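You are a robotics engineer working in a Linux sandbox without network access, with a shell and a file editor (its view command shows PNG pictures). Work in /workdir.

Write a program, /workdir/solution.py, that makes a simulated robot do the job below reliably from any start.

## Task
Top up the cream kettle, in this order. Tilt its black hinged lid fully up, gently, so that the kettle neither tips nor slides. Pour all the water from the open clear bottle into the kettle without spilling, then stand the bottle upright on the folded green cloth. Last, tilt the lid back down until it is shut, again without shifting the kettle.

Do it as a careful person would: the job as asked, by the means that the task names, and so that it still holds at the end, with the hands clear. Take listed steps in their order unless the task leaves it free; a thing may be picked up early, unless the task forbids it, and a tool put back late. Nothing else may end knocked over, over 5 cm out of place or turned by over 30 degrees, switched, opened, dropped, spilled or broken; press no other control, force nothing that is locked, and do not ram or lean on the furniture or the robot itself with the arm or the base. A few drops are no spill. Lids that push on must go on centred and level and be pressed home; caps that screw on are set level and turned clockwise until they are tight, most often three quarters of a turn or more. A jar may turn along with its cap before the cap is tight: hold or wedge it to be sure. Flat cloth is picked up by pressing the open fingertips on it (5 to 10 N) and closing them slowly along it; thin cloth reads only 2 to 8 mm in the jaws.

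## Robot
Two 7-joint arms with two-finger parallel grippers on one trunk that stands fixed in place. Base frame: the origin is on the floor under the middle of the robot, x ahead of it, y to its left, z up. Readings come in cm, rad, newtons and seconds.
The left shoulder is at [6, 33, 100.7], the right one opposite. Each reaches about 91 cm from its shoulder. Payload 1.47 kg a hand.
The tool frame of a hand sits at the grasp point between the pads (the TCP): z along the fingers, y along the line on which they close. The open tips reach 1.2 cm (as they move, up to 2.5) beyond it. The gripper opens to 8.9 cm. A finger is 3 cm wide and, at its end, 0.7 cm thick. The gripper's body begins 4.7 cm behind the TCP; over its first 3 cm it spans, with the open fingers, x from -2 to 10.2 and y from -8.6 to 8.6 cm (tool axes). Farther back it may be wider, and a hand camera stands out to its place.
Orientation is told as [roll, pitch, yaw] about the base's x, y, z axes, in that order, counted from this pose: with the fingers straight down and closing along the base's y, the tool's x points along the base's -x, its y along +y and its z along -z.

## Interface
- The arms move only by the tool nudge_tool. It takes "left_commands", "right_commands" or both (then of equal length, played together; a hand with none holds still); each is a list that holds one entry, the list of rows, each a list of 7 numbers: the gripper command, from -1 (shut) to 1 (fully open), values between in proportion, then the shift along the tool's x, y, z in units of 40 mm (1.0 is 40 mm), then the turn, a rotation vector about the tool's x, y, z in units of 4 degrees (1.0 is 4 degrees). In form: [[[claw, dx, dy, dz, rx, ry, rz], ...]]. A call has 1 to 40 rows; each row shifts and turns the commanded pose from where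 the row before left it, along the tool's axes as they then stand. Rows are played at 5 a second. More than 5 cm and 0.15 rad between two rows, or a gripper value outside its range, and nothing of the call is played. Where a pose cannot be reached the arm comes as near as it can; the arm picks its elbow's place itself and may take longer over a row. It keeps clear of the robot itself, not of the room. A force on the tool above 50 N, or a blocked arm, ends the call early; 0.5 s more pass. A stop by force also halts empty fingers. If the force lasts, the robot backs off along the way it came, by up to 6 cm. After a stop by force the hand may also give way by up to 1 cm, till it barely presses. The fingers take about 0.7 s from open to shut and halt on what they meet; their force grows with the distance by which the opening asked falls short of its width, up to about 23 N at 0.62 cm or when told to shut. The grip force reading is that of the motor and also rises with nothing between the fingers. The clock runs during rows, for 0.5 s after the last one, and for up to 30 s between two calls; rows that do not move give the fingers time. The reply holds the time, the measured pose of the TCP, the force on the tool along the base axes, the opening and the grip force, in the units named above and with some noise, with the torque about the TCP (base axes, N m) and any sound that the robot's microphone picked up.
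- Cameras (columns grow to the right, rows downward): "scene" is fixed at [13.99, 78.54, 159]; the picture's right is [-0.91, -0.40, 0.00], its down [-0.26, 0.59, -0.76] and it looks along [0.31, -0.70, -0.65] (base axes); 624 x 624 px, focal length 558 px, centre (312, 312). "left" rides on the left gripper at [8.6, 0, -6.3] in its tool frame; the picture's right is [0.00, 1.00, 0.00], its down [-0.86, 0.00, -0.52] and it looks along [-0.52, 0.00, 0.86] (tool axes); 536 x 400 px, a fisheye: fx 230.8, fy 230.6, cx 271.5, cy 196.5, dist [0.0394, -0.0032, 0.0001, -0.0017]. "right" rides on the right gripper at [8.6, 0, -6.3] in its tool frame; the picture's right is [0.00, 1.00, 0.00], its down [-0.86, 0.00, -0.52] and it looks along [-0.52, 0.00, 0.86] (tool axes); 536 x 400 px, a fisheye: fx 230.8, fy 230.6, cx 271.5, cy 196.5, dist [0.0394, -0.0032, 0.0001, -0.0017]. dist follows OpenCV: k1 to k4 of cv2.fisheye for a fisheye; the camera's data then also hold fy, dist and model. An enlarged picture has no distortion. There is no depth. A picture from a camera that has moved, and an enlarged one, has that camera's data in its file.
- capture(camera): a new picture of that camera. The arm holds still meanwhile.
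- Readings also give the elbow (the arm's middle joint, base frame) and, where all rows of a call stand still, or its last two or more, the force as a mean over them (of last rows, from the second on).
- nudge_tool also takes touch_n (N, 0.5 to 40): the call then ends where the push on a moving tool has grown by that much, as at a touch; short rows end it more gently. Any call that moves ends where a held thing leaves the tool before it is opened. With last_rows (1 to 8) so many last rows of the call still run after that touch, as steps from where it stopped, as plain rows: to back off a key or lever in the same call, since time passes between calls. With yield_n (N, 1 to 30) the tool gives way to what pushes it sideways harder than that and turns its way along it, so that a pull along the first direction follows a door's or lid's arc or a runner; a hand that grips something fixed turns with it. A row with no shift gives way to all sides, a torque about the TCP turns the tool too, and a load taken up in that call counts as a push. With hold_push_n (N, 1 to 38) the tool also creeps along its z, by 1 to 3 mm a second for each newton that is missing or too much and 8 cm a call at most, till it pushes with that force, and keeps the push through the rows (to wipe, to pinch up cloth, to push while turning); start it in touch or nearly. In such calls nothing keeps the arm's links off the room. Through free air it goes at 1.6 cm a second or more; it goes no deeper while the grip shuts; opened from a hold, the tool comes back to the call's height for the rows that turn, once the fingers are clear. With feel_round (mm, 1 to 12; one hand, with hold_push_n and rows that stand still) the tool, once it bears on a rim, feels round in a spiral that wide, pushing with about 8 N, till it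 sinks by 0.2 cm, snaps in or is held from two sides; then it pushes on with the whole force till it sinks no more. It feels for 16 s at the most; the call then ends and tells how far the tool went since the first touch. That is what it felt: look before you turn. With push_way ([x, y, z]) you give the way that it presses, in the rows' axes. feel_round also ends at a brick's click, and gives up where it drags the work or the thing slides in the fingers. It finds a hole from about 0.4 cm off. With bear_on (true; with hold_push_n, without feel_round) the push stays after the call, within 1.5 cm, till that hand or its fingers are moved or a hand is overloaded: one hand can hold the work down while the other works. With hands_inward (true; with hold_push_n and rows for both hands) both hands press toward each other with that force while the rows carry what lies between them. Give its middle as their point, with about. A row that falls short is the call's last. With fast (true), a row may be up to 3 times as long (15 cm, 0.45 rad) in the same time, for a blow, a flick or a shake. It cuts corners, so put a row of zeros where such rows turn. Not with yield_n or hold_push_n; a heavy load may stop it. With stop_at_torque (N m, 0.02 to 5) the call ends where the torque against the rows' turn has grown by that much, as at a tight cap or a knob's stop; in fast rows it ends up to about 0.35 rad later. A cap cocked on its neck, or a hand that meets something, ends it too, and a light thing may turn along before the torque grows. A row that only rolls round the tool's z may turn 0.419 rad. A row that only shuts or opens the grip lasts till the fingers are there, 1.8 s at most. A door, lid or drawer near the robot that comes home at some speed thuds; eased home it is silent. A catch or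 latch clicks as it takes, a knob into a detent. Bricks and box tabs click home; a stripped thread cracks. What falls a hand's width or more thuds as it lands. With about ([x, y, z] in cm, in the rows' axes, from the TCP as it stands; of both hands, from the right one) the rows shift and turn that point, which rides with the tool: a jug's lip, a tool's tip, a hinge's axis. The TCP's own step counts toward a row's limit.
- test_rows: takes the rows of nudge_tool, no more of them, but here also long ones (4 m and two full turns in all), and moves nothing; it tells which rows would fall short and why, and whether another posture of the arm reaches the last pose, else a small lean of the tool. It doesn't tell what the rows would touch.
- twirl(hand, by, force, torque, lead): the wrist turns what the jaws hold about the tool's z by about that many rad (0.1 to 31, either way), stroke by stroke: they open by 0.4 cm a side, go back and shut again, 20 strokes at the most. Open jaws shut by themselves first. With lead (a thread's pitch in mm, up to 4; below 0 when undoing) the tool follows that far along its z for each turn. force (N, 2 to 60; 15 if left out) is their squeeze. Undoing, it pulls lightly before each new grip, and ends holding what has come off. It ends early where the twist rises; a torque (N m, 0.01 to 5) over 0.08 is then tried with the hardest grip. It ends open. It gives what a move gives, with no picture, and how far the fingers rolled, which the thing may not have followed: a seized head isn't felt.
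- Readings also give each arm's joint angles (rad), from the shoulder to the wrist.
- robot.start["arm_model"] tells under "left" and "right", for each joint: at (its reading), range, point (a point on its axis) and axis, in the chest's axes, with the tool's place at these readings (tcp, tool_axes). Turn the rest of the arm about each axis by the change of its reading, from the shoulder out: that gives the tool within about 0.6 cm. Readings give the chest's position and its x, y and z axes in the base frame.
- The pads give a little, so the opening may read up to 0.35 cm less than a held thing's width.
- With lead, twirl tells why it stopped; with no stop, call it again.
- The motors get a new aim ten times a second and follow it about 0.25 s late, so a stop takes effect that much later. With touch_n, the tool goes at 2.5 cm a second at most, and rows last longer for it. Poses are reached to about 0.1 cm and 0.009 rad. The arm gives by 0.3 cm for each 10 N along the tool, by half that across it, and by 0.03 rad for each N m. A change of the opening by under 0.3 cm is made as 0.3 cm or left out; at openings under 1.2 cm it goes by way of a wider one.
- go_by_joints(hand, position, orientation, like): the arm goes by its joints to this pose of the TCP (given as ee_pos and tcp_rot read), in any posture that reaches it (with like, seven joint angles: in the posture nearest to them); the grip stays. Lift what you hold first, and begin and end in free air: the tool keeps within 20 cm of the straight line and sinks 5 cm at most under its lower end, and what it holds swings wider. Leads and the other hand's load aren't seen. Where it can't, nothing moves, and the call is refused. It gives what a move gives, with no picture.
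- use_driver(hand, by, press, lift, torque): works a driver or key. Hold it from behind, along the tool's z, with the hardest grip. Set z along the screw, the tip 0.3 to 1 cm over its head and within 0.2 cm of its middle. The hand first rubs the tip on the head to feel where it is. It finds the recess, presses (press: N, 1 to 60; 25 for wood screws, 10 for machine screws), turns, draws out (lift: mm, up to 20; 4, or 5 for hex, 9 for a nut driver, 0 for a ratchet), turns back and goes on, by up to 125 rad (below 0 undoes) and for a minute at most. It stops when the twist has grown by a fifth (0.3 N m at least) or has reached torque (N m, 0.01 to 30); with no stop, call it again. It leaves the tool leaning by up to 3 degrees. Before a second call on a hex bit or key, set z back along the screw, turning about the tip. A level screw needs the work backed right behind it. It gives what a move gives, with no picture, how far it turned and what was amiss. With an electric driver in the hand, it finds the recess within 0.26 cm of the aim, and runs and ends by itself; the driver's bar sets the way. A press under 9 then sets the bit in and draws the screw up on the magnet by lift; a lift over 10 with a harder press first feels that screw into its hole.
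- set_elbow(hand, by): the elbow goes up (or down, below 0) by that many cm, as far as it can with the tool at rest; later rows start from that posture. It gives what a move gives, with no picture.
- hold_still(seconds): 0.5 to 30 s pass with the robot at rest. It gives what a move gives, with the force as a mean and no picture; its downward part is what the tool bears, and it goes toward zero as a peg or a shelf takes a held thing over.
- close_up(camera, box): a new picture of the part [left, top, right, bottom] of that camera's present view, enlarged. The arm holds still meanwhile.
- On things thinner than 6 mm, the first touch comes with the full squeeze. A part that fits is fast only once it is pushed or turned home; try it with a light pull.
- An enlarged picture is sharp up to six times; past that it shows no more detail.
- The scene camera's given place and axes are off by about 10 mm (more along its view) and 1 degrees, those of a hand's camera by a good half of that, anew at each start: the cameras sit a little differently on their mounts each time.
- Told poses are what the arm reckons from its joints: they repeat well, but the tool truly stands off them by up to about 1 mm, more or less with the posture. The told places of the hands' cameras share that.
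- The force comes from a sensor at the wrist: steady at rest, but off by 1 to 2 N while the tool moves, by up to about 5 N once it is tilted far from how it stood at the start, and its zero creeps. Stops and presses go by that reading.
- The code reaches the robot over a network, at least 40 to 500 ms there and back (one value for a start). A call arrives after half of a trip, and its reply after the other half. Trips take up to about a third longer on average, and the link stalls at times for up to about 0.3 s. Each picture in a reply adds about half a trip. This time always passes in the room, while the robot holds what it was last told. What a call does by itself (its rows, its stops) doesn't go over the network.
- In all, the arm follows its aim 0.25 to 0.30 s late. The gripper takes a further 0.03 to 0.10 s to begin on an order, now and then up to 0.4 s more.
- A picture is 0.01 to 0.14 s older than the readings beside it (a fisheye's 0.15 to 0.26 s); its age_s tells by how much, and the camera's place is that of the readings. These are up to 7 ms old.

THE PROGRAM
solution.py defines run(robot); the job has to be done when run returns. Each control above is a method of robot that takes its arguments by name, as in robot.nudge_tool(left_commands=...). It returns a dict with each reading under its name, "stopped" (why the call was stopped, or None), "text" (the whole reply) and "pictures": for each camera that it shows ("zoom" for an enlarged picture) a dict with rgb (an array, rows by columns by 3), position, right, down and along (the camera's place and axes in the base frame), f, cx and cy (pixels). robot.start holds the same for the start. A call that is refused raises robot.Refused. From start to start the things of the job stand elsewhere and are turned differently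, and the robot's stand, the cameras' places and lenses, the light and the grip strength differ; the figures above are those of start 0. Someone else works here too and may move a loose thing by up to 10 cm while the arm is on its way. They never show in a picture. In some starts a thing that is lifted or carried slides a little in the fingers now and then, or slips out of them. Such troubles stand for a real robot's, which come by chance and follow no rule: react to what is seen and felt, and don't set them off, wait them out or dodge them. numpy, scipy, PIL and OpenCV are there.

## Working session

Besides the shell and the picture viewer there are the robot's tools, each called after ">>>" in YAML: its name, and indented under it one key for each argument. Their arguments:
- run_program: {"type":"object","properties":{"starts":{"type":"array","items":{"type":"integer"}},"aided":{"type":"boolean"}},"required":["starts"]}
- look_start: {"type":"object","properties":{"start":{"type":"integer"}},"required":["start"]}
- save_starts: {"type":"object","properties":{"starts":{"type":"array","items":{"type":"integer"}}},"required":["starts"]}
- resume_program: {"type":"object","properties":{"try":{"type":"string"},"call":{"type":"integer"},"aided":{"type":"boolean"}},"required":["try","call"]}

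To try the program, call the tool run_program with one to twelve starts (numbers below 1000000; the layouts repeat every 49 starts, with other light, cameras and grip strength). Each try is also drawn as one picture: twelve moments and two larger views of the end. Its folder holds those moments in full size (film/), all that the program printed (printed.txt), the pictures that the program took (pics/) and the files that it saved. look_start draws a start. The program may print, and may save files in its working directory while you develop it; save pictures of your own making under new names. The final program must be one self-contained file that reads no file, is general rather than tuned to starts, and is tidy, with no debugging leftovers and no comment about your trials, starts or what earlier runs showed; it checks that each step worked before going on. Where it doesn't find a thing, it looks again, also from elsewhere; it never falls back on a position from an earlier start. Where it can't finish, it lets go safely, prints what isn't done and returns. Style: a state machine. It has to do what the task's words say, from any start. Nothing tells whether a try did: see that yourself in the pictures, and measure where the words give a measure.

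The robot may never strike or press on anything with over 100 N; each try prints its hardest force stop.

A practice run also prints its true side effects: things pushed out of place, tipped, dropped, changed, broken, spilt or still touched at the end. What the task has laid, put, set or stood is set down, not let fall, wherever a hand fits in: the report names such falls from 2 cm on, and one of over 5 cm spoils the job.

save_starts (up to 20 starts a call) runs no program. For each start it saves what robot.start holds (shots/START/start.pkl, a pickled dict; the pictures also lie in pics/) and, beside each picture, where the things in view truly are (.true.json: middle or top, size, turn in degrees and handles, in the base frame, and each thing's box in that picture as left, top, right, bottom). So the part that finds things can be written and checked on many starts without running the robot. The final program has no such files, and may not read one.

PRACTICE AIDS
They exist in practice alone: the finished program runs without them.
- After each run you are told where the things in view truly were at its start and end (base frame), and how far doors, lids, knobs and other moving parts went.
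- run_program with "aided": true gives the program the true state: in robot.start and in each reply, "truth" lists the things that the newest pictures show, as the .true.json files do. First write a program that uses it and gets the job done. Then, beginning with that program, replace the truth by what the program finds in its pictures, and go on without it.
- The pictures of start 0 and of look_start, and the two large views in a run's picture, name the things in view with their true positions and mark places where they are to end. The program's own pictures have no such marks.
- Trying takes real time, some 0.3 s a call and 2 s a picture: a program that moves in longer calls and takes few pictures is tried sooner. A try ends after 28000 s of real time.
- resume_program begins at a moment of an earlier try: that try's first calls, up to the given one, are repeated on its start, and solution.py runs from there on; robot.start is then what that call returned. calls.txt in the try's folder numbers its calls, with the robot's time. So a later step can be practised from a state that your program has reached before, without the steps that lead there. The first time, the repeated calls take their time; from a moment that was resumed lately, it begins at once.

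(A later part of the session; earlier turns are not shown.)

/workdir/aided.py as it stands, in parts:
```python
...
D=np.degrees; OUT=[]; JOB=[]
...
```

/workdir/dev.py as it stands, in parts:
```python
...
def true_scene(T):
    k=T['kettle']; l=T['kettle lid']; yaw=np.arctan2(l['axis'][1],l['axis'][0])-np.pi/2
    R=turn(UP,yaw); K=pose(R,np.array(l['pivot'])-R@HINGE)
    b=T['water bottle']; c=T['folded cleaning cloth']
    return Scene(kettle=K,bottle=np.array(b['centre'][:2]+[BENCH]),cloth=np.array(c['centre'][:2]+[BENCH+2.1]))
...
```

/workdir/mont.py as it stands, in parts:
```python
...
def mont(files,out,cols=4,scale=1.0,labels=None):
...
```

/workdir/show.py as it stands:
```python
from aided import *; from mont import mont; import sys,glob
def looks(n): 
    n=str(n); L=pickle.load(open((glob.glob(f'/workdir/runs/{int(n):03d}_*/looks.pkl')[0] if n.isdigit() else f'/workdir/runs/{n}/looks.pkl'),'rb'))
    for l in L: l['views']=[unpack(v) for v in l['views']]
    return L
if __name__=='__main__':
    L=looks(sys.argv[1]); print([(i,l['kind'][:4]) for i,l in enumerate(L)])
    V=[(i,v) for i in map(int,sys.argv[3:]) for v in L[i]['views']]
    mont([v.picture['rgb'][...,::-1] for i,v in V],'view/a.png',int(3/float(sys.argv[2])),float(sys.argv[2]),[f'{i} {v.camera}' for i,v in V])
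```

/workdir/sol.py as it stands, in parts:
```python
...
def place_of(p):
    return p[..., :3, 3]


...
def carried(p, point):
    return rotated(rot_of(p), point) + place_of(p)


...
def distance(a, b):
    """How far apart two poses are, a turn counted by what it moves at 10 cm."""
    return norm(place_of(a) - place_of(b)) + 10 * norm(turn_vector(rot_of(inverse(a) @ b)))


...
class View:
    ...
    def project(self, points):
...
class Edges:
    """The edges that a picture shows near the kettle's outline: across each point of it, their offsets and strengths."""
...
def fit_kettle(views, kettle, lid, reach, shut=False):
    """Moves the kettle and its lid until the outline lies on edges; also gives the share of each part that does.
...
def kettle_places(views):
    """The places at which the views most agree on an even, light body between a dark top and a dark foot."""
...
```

>>> run_program:
  starts: [100,101,102,103,104,141]
  aided: true

```text
start 100: the program ran to its end; ended at 1079 s after 1602 calls; force stops 0; side effects: water bottle tipped; water bottle was dropped, not set down; picture: runs/035_start100/film.png
truly, at the start (base frame, cm): kettle lid middle [70.7, -33.0, 95.9], turned to -0.0 degrees (shut 0.0, open 82.0); water bottle middle [60.4, 18.7, 86.6], turned 39.0 degrees; kettle middle [68.1, -32.1, 85.8], turned 162.0 degrees; folded cleaning cloth middle [59.3, 45.7, 77.0], turned -6.0 degrees
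truly, at the end (base frame, cm): kettle lid middle [65.9, -31.5, 101.6], turned to 81.9 degrees (shut 0.0, open 82.0); water bottle middle [12.0, -54.7, 3.2], turned 127.0 degrees; kettle middle [68.0, -32.1, 85.8], turned 162.0 degrees; folded cleaning cloth middle [59.3, 45.7, 77.0], turned -6.0 degrees
truly, parts that move: kettle lid turns from 0 (shut) to 82 (open) degrees: -0 at the start, -0 to 82 on the way, 81.9 at the end; kettle switch turns from 0 (shut) to 14 (open) degrees: -0 at the start, -0 to -0 on the way, 0 at the end
  INJECTED kettle 2
  INJECTED bottle 2
  INJECTED kettle 8
  INJECTED drop
  the bottle is not to be seen
  the bottle is not to be seen
  the bottle is not to be seen
  the bottle is not to be seen
  the bottle is not to be seen
  not everything was found
  the bottle is not to be seen
  the bottle is not to be seen
  the bottle is not to be seen
  the bottle is not to be seen
  the bottle is not to be seen
  not everything was found
  the bottle is not to be seen
  the bottle is not to be seen
  the bottle is not to be seen
  the bottle is not to be seen
  the bottle is not to be seen
  not everything was found
  the bottle is not to be seen
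  the bottle is not to be seen
  the bottle is not to be seen
  the bottle is not to be seen
  the bottle is not to be seen
  not everything was found
  the bottle is not to be seen
  the bottle is not to be seen
  the bottle is not to be seen
  the bottle is not to be seen
  the bottle is not to be seen
  not everything was found
Could not see what is left to do. Not done: standing the empty bottle on the cloth, shutting the lid.

start 101: the program ran to its end; ended at 415 s after 310 calls; force stops 0; side effects: water bottle is still touched; picture: runs/035_start101/film.png
truly, at the start (base frame, cm): kettle lid middle [57.9, -33.8, 95.9], turned to -0.0 degrees (shut 0.0, open 82.0); water bottle middle [66.6, 5.7, 86.6], turned -72.0 degrees; kettle middle [58.9, -31.2, 85.8], turned 69.0 degrees; folded cleaning cloth middle [56.0, 39.8, 77.0], turned -5.0 degrees
truly, at the end (base frame, cm): kettle lid middle [59.6, -29.3, 101.6], turned to 82.0 degrees (shut 0.0, open 82.0); water bottle middle [66.5, 5.6, 114.2], turned -71.0 degrees; kettle middle [58.9, -31.4, 85.8], turned 69.0 degrees; folded cleaning cloth middle [56.0, 39.8, 77.0], turned -5.0 degrees; lid middle [48.0, 0.0, 76.6], turned -90.0 degrees; steel strip middle [78.6, 24.6, 76.1], turned 57.0 degrees; steel strip middle [80.9, 24.9, 76.1], turned 64.0 degrees
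truly, parts that move: kettle lid turns from 0 (shut) to 82 (open) degrees: -0 at the start, -0 to 82 on the way, 82 at the end; kettle switch turns from 0 (shut) to 14 (open) degrees: -0 at the start, -0 to -0 on the way, 0 at the end
  INJECTED kettle 3
  INJECTED bottle 5
  the kettle or its lid is no longer as it was
  the kettle is not to be seen
  the right camera can't get to its place
  the kettle is not to be seen
  the right camera can't get to its place
  the kettle is not to be seen
  the right camera can't get to its place
  the kettle is not to be seen
  the right camera can't get to its place
  the kettle is not to be seen
  the right camera can't get to its place
  INJECTED cloth 1
Could not see what is left to do. Not done: pouring the water, standing the empty bottle on the cloth, shutting the lid.

start 102: the program ran to its end; ended at 1377 s after 1276 calls; force stops 0; side effects: water bottle tipped; water bottle was dropped, not set down; picture: runs/035_start102/film.png
truly, at the start (base frame, cm): kettle lid middle [60.5, -22.8, 95.9], turned to -0.0 degrees (shut 0.0, open 82.0); water bottle middle [58.6, 10.9, 86.6], turned -36.0 degrees; kettle middle [62.1, -20.5, 85.8], turned 56.0 degrees; folded cleaning cloth middle [64.9, 37.2, 77.0], turned -104.0 degrees
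truly, at the end (base frame, cm): kettle lid middle [63.4, -18.5, 101.6], turned to 81.9 degrees (shut 0.0, open 82.0); water bottle middle [20.0, -36.1, 3.2], turned -71.0 degrees; kettle middle [62.2, -20.4, 85.8], turned 56.0 degrees; folded cleaning cloth middle [64.9, 37.2, 77.0], turned -104.0 degrees
truly, parts that move: kettle lid turns from 0 (shut) to 82 (open) degrees: -0 at the start, -0 to 82 on the way, 81.9 at the end; kettle switch turns from 0 (shut) to 14 (open) degrees: -0 at the start, -0 to -0 on the way, 0 at the end
  INJECTED kettle 2
  INJECTED bottle 5
  INJECTED kettle 8
  the kettle is not to be seen
  the right camera can't get to its place
  INJECTED drop
  the bottle is not to be seen
  the bottle is not to be seen
  the bottle is not to be seen
  the bottle is not to be seen
  the bottle is not to be seen
  not everything was found
  the bottle is not to be seen
  the bottle is not to be seen
  the bottle is not to be seen
  the bottle is not to be seen
  the bottle is not to be seen
  not everything was found
  the bottle is not to be seen
  the bottle is not to be seen
  the bottle is not to be seen
  the bottle is not to be seen
  the bottle is not to be seen
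  not everything was found
  the bottle is not to be seen
  the bottle is not to be seen
  the bottle is not to be seen
  the bottle is not to be seen
  the bottle is not to be seen
  not everything was found
Could not see what is left to do. Not done: standing the empty bottle on the cloth, shutting the lid.

start 103: the program ran to its end; ended at 668 s after 517 calls; force stops 0; side effects: water bottle was dropped, not set down; picture: runs/035_start103/film.png
truly, at the start (base frame, cm): kettle lid middle [62.8, -28.3, 95.9], turned to -0.0 degrees (shut 0.0, open 82.0); water bottle middle [55.2, 5.9, 86.6], turned -29.0 degrees; kettle middle [62.7, -31.1, 85.8], turned -92.0 degrees; folded cleaning cloth middle [51.0, 42.0, 77.0], turned -99.0 degrees
truly, at the end (base frame, cm): kettle lid middle [62.5, -28.3, 95.9], turned to -0.0 degrees (shut 0.0, open 82.0); water bottle middle [51.5, 41.5, 88.7], turned 117.0 degrees; kettle middle [62.4, -31.1, 85.8], turned -93.0 degrees; folded cleaning cloth middle [51.0, 42.0, 77.0], turned -99.0 degrees
truly, parts that move: kettle lid turns from 0 (shut) to 82 (open) degrees: -0 at the start, -0 to 81.9 on the way, -0 at the end; kettle switch turns from 0 (shut) to 14 (open) degrees: -0 at the start, -0 to -0 on the way, 0 at the end
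  INJECTED kettle 2
  INJECTED bottle 4
  the bottle has slid in the fingers
  INJECTED kettle 9
  INJECTED drop
  INJECTED cloth 2
The kettle is topped up and shut, and the bottle stands on the cloth.

start 104: the program ran to its end; ended at 969 s after 546 calls; force stops 0; side effects: water bottle was dropped, not set down; picture: runs/035_start104/film.png
truly, at the start (base frame, cm): kettle lid middle [69.9, -43.9, 95.9], turned to -0.0 degrees (shut 0.0, open 82.0); water bottle middle [74.7, 2.8, 86.6], turned 168.0 degrees; kettle middle [72.4, -42.6, 85.8], turned 29.0 degrees; folded cleaning cloth middle [55.3, 23.9, 77.0], turned -116.0 degrees
truly, at the end (base frame, cm): kettle lid middle [69.9, -43.9, 95.9], turned to -0.0 degrees (shut 0.0, open 82.0); water bottle middle [54.8, 23.3, 88.7], turned 19.0 degrees; kettle middle [72.4, -42.6, 85.8], turned 28.0 degrees; folded cleaning cloth middle [55.2, 24.0, 77.0], turned -117.0 degrees
truly, parts that move: kettle lid turns from 0 (shut) to 82 (open) degrees: -0 at the start, -0 to 82 on the way, -0 at the end; kettle switch turns from 0 (shut) to 14 (open) degrees: -0 at the start, -0 to -0 on the way, 0 at the end
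  INJECTED kettle 2
  INJECTED bottle 2
  INJECTED kettle 8
  INJECTED drop
  INJECTED cloth 2
The kettle is topped up and shut, and the bottle stands on the cloth.

start 141: the program ran to its end; ended at 722 s after 531 calls; force stops 0; side effects: water bottle tipped; water bottle was dropped, not set down; picture: runs/035_start141/film.png
truly, at the start (base frame, cm): kettle lid middle [48.5, -15.0, 95.9], turned to -0.0 degrees (shut 0.0, open 82.0); water bottle middle [57.7, 9.4, 86.6], turned 12.0 degrees; kettle middle [51.2, -14.2, 85.8], turned 20.0 degrees; folded cleaning cloth middle [55.8, 53.5, 77.0], turned -37.0 degrees
truly, at the end (base frame, cm): kettle lid middle [53.2, -13.5, 101.6], turned to 81.8 degrees (shut 0.0, open 82.0); water bottle middle [56.6, 4.3, 79.2], turned 3.0 degrees; kettle middle [51.2, -14.3, 85.8], turned 20.0 degrees; folded cleaning cloth middle [55.8, 53.5, 77.0], turned -37.0 degrees
truly, parts that move: kettle lid turns from 0 (shut) to 82 (open) degrees: -0 at the start, -0 to 81.8 on the way, 81.8 at the end; kettle switch turns from 0 (shut) to 14 (open) degrees: -0 at the start, -0 to -0 on the way, 0 at the end
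  INJECTED kettle 2
  INJECTED bottle 3
  INJECTED drop
  the bottle no longer lies where it lay
  the bottle no longer lies where it lay
  the bottle no longer lies where it lay
  the bottle no longer lies where it lay
  the bottle no longer lies where it lay
Could not pick the fallen bottle up. Not done: standing the empty bottle on the cloth, shutting the lid.
```

```bash
cd /workdir; grep -v swing runs/035_start101/trace.txt | cut -c1-180 | sed -n 12,60p; grep -v swing runs/035_start141/trace.txt | cut -c1-180 | sed -n '/INJECTED drop/,$p' | head -40
```

```text
98 s: see what is left to do
    eye 4 everything K[-0.02 -0.41  0.05] yaw0.1 lid-0.0/-0.0 B[ 0.01 -0.22  0.21] C[-0.5  0.2 -0.1]
103 s: tilt the lid up
    lid way {spin:2. lean:0.45 slip:0. score:1. hand:right} 
    eye 5 kettle K[-0.03 -0.24  0.08] yaw0.1 lid-0.0/-0.0
    eye 6 kettle K[-0.01 -0.17  0.11] yaw0.3 lid-0.0/-0.0
    eye 7 kettle K[-0.03 -0.21  0.12] yaw0.3 lid-0.0/-0.0
184 s: see what is left to do
    eye 8 everything K[ 0.   -0.35 -0.04] yaw-0.5 lid82.3/82.0 B[ 0.03 -0.23  0.21] C[-0.5  0.2 -0.1]
190 s: take the bottle
    take way {facing:-0.82 score:0.88 hand:left pour:{facing:-1.41 veer:1.91 wary:0.98 score:0.88 hand:left}} [-0.6  0.   9.3] 
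    eye 9 bottle B[-0.02 -0.08  0.09]
    eye 10 bottle B[ 0.05 -0.13  0.1 ]
    eye 11 bottle B[ 0.03 -0.29  0.39]
    eye 12 bottle B[ 0.02 -0.3   0.46]
  INJECTED bottle 5
232 s: get clear
243 s: see what is left to do
    eye 13 everything K[ 0.   -0.38 -0.04] yaw-0.5 lid82.3/82.0 B[ 0.03 -0.25  0.18] C[-0.5  0.2 -0.1]
248 s: take the bottle
    take way {facing:-0.8 score:0.94 hand:left pour:{facing:-1.44 veer:1.89 wary:1. score:0.94 hand:left}} [-0.6  0.   9.3] 
    eye 14 bottle B[ 0.01 -0.05  0.07]
    eye 15 bottle B[ 0.04 -0.14  0.09]
    eye 16 bottle B[ 0.04 -0.26  0.39]
    eye 17 bottle B[ 0.04 -0.33  0.42]
    eye 18 bottle B[ 0.09 -0.24  0.36]
    eye 19 grip [ 0.21 -0.03  0.5 ] tilt 0/0 grip [-0.6  0.   9.3]
302 s: pour the water into the kettle
    eye 20 grip [ 0.18 -0.01  0.42] tilt 0/0 grip [-0.6  0.   9.3]
    eye 21 grip [0.22 0.05 0.44] tilt 0/0 grip [-0.6  0.   9.3]
    eye 22 kettle TROUBLE the kettle or its lid is no longer as it was
  the kettle or its lid is no longer as it was
308 s: get clear
310 s: see what is left to do
    eye 23 everything TROUBLE the kettle is not to be seen
  the kettle is not to be seen
  the right camera can't get to its place
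310 s: get clear
327 s: see what is left to do
    eye 24 everything TROUBLE the kettle is not to be seen
  the kettle is not to be seen
  the right camera can't get to its place
327 s: get clear
347 s: see what is left to do
    eye 25 everything TROUBLE the kettle is not to be seen
  the kettle is not to be seen
  the right camera can't get to its place
347 s: get clear
365 s: see what is left to do
  INJECTED drop
458 s: get clear
465 s: see what is left to do
    fallen [47.   4.5 79.2] 0 0.17 
    fallen [56.79 -5.41 78.84] 2 0.83 
    eye 25 everything K[-0.3  -0.37 -0.04] yaw-0.4 lid81.0/81.8 F[-0.04 -0.83 -0.36] head -88/3.0 tilt 90 C[ 0.2  0.  -0.1]
477 s: pick the fallen bottle up
    pick way {lean:0.03 draw:0. score:0.95 hand:left} [-1.   0.   9.3] 
    fallen [56.77 -5.23 78.92] 2 0.79 
    eye 26 fallen F[-0.29 -0.66 -0.28] head -87/3.0 tilt 90
    fallen [56.83 -5.28 78.92] 1 0.14 
    eye 27 fallen TROUBLE the bottle no longer lies where it lay
  the bottle no longer lies where it lay
522 s: get clear
532 s: see what is left to do
    fallen [47.   5.  79.2] 0 0.16 
    fallen [56.81 -5.39 78.87] 2 0.79 
    eye 28 everything K[-0.27 -0.38 -0.05] yaw-0.5 lid81.0/81.8 F[-0.02 -0.82 -0.33] head -88/3.0 tilt 90 C[ 0.2  0.  -0.1]
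537 s: pick the fallen bottle up
    pick way {lean:0. draw:0.05 score:1. hand:left} [-1.   0.   9.3] 
    fallen [56.72 -5.16 78.87] 1 0.83 
    eye 29 fallen F[-0.11 -0.58 -0.33] head -88/3.0 tilt 90
    fallen [56.84 -5.24 78.87] 1 0.11 
    eye 30 fallen TROUBLE the bottle no longer lies where it lay
  the bottle no longer lies where it lay
582 s: get clear
592 s: see what is left to do
    fallen [47.   5.  79.2] 0 0.17 
    fallen [56.84 -5.39 78.9 ] 2 0.78 
    eye 31 everything K[-0.26 -0.38 -0.04] yaw-0.5 lid81.0/81.8 F[ 0.01 -0.81 -0.3 ] head -88/3.0 tilt 90 C[ 0.2  0.  -0.1]
598 s: pick the fallen bottle up
    pick way {lean:-0.06 draw:0.22 score:0.76 hand:left} [-1.   0.   9.3] 
    fallen [56.84 -5.39 78.9 ] 0 0.03 
    eye 32 fallen TROUBLE the bottle no longer lies where it lay
  the bottle no longer lies where it lay
626 s: get clear
626 s: see what is left to do
    fallen [47.   5.  79.2] 0 0.17 
    fallen [56.84 -5.4  78.81] 2 0.81 
    eye 33 everything K[-0.27 -0.39 -0.04] yaw-0.4 lid81.0/81.8 F[ 0.01 -0.83 -0.39] head -88/3.0 tilt 90 C[ 0.2  0.  -0.1]
```

View /workdir/runs/035_start101/film.png

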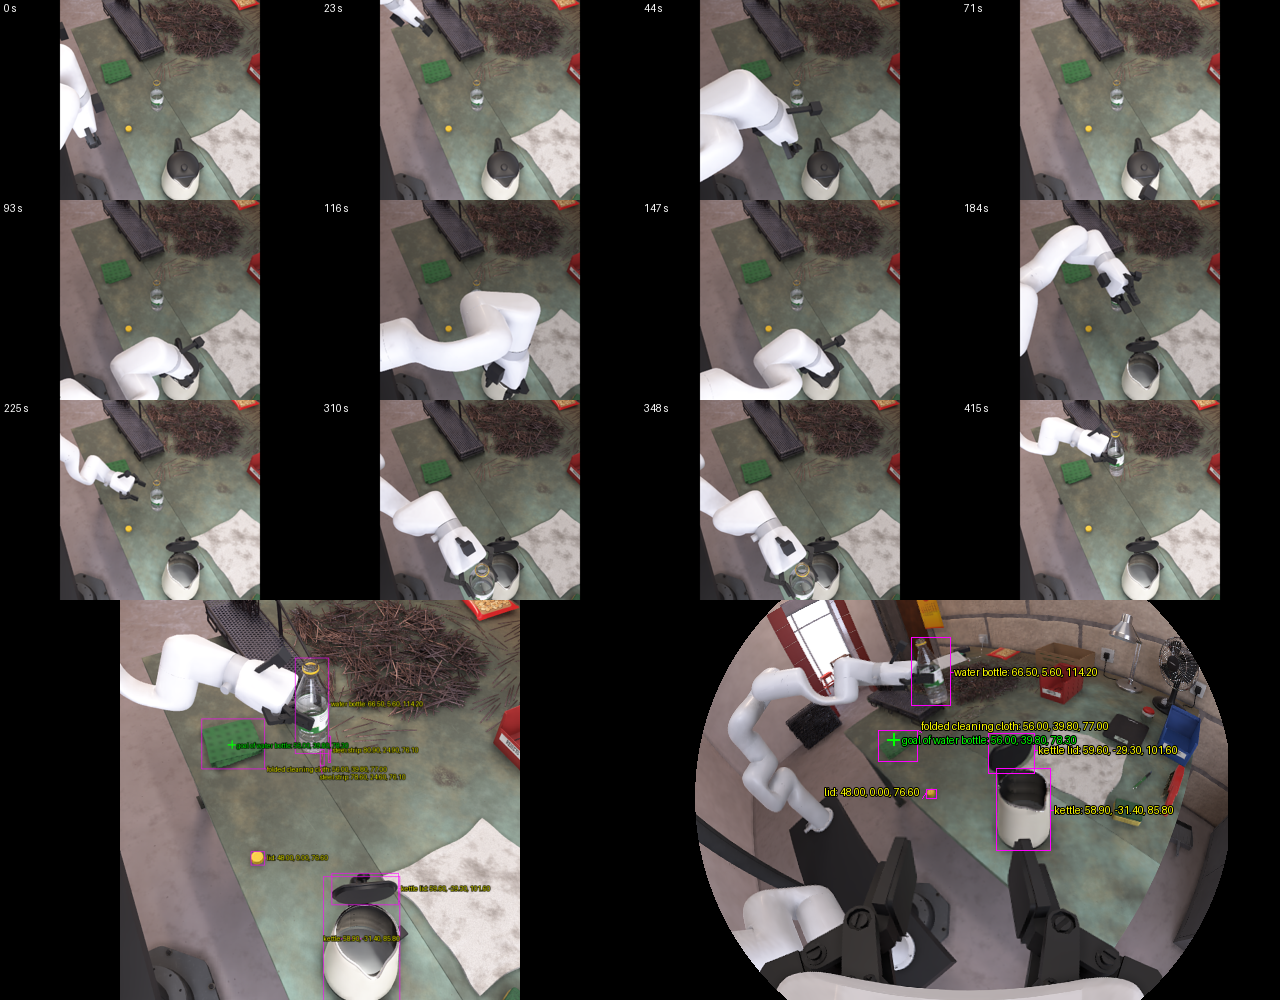

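```bash
cd /workdir && cat > tk5.py <<'EOF'
from show import *
import sys
L=looks(sys.argv[1]); ims=[]; lab=[]
for i in map(int,sys.argv[2:]):
    l=L[i]; sc=true_scene(l['truth']); lid=np.radians(l['truth']['kettle lid']['now'])
    V=l['views'] if l['kind']=='kettle' else l['views'][3:6]
    k,a,ag=fit_kettle(V,sc.kettle,lid,1.2); print(i,l['kind'],'fit from truth',ag.round(2),round(ag.mean(),2),distance(k,sc.kettle).round(2),D(a).round(1))
    if l['kind']!='kettle': print('places',np.round(kettle_places(l['views'][:3]),0).tolist(),place_of(sc.kettle).round(0))
    for v in V:
        e=Edges(v,k,a,0.5); im=np.ascontiguousarray(v.picture['rgb'][...,::-1]).copy(); ok=(e.strengths*(np.abs(e.offsets)<0.2)).sum(1)>0.2
        print('   ',v.camera,[(int((e.parts==p).sum()),int(ok[e.parts==p].sum())) for p in range(4)])
        for p,o in zip(v.project(carried(k,e.points)),ok): cv2.circle(im,tuple(map(int,p)),2,(0,255,0) if o else (0,0,255),-1)
        ims.append(im); lab.append(f'{i} {v.camera}')
mont(ims,'view/a.png',3,1.0,lab)
EOF
python3 tk5.py 035_start101 22 23
```

```text
22 kettle fit from truth [0.71 0.07 0.13 0.59] 0.38 0.79 80.3
    left [(9, 3), (0, 0), (0, 0), (0, 0)]
    right [(53, 47), (2, 2), (7, 1), (56, 30)]
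    scene [(50, 44), (0, 0), (3, 1), (59, 52)]
23 everything fit from truth [0.   0.   0.   0.07] 0.02 0.69 77.9
places [[82.0, 10.0, 96.0], [84.0, -44.0, 96.0], [58.0, -34.0, 96.0]] [ 58. -34.  96.]
    right [(0, 0), (0, 0), (0, 0), (1, 1)]
    scene [(0, 0), (0, 0), (0, 0), (0, 0)]
    left [(0, 0), (0, 0), (0, 0), (0, 0)]
```

View /workdir/view/a.png

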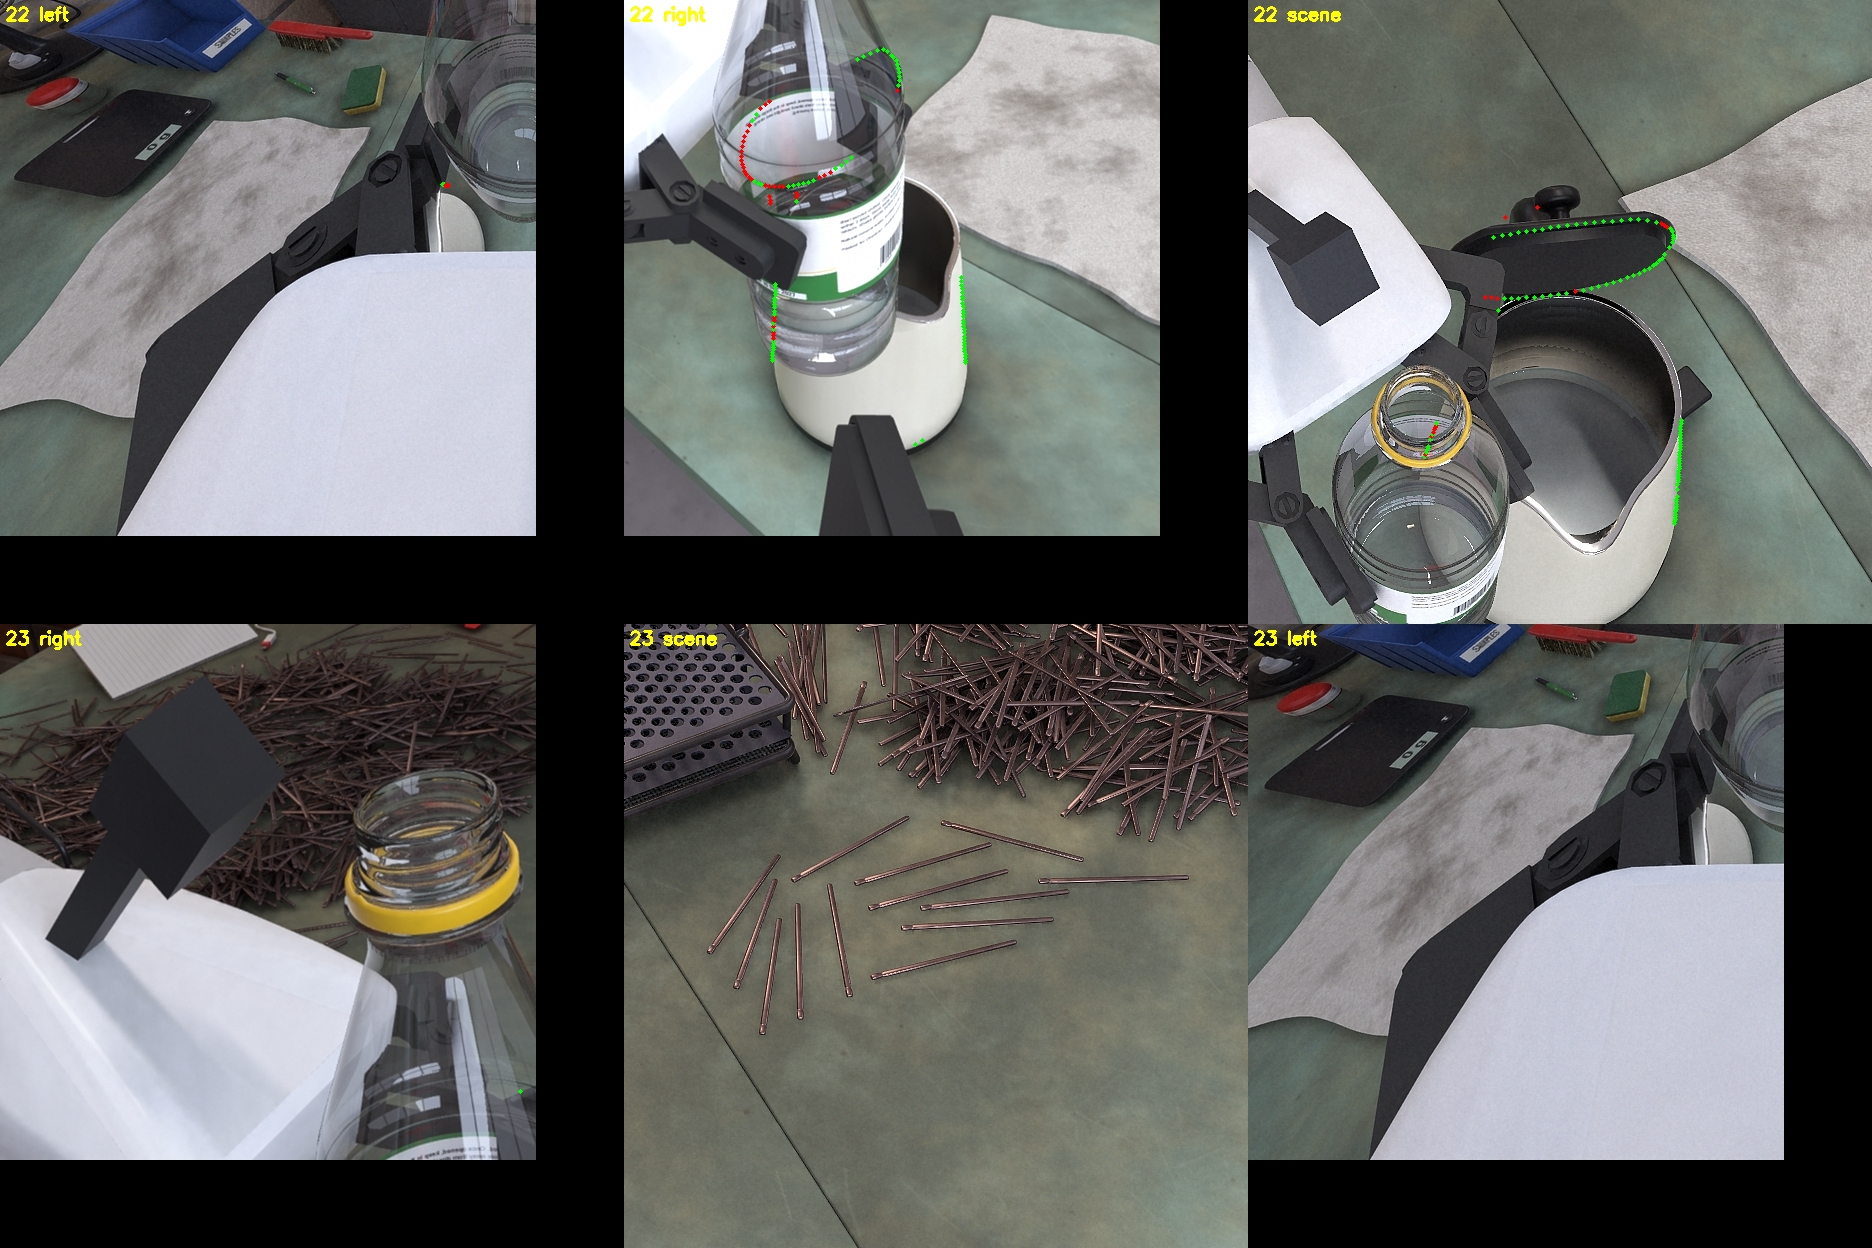

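```bash
cd /workdir; ls; cat build.sh; wc -l parts/*; cat solution.py; cat stub.py; cat faults.py
```

```text
__pycache__
aided.py
aided_old.py
build.sh
data.py
dev.py
ev.pkl
exp.py
faults.py
final.py
gs.pkl
gs.py
gs2.py
hops.npy
ka.py
ka2.py
km.py
lg.py
lib0.py
ly.py
ly.txt
ly2.py
mon.txt
mont.py
o0.txt
o1.py
o1.txt
o2.py
parts
parts_before_pick
picio.py
pics
queue.txt
rp.py
runs
sg.py
sg2.py
shots
show.py
sol.py
solution.py
start0
stub.py
summ.py
t.py
t0.txt
t1.txt
t2.py
t3.py
t4.py
t84.py
tab.py
tc.py
tcal.py
tcal2.py
tcl.py
tf.py
tk.py
tk2.py
tk3.py
tk5.py
tl.py
tl2.py
tq.py
tq2.py
tr.py
tr2.py
tr3.py
tshape.py
tv.py
tv2.py
tw.py
tw2.py
tw3.py
view
wides.pkl
wides.py
#!/bin/sh
cd /workdir && cat parts/[a-z]_*.py > sol.py && grep -v '^ *trace(' sol.py > final.py
  330 parts/a_geometry.py
  308 parts/b_plans.py
  168 parts/c_body.py
  119 parts/d_views.py
   74 parts/e_mounts.py
  162 parts/f_kettle.py
  201 parts/g_things.py
  435 parts/z_job.py
 1797 total
import sys; sys.path.insert(0,'/workdir')
import faults
def run(robot): faults.run(robot)
import sys; sys.path.insert(0,'/workdir')
import aided
def run(robot): aided.run(robot)
"""Development only: exercises the recovery paths."""
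import aided, sol
from aided import *
class FaultyJob(Job):
    def __init__(s,robot):
        super().__init__(robot); s.n=Counter(); s.r=np.random.default_rng(int(abs(robot.start['pictures']['scene']['position'][0])*1000))
        s.plan={'kettle':{int(s.r.integers(1,4)),int(s.r.integers(8,10))},'bottle':{int(s.r.integers(2,6))},'cloth':{int(s.r.integers(1,3))}}
        s.dropped=False; say('plan',s.plan)
    def look_again(s,thing):
        s.n[thing]+=1
        if s.n[thing] in s.plan.get(thing,()): raise Trouble(f'INJECTED {thing} {s.n[thing]}')
        super().look_again(thing)
    def stand(s):
        if s.poured and not s.dropped:
            s.dropped=True; hand=s.hold.hand
            way=plan_stand(s.body.arms[hand],s.scene.cloth,s.hold.grip,s.surroundings(hand),s.rng,s.body.joints(hand)) or plan_stand(s.body.arms[hand],s.stood_at,s.hold.grip,s.surroundings(hand),s.rng)
            route=s.route(hand,way['first']); n=int(s.r.integers(7,20)); s.body.follow_route(hand,route[:n])
            t=s.body.tool(hand); s.body.glide(hand,[pose(turn(heading(s.r.uniform(0,6.3)),0.25)@rot_of(t),place_of(t))],within=9)
            s.body.jaws(hand,JAW_SPAN); s.body.rest(1.0); s.body.jaws(hand,0.0); raise Trouble('INJECTED drop')
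        return super().stand()
def run(robot):
    aided.Job=FaultyJob; aided.run(robot)
```

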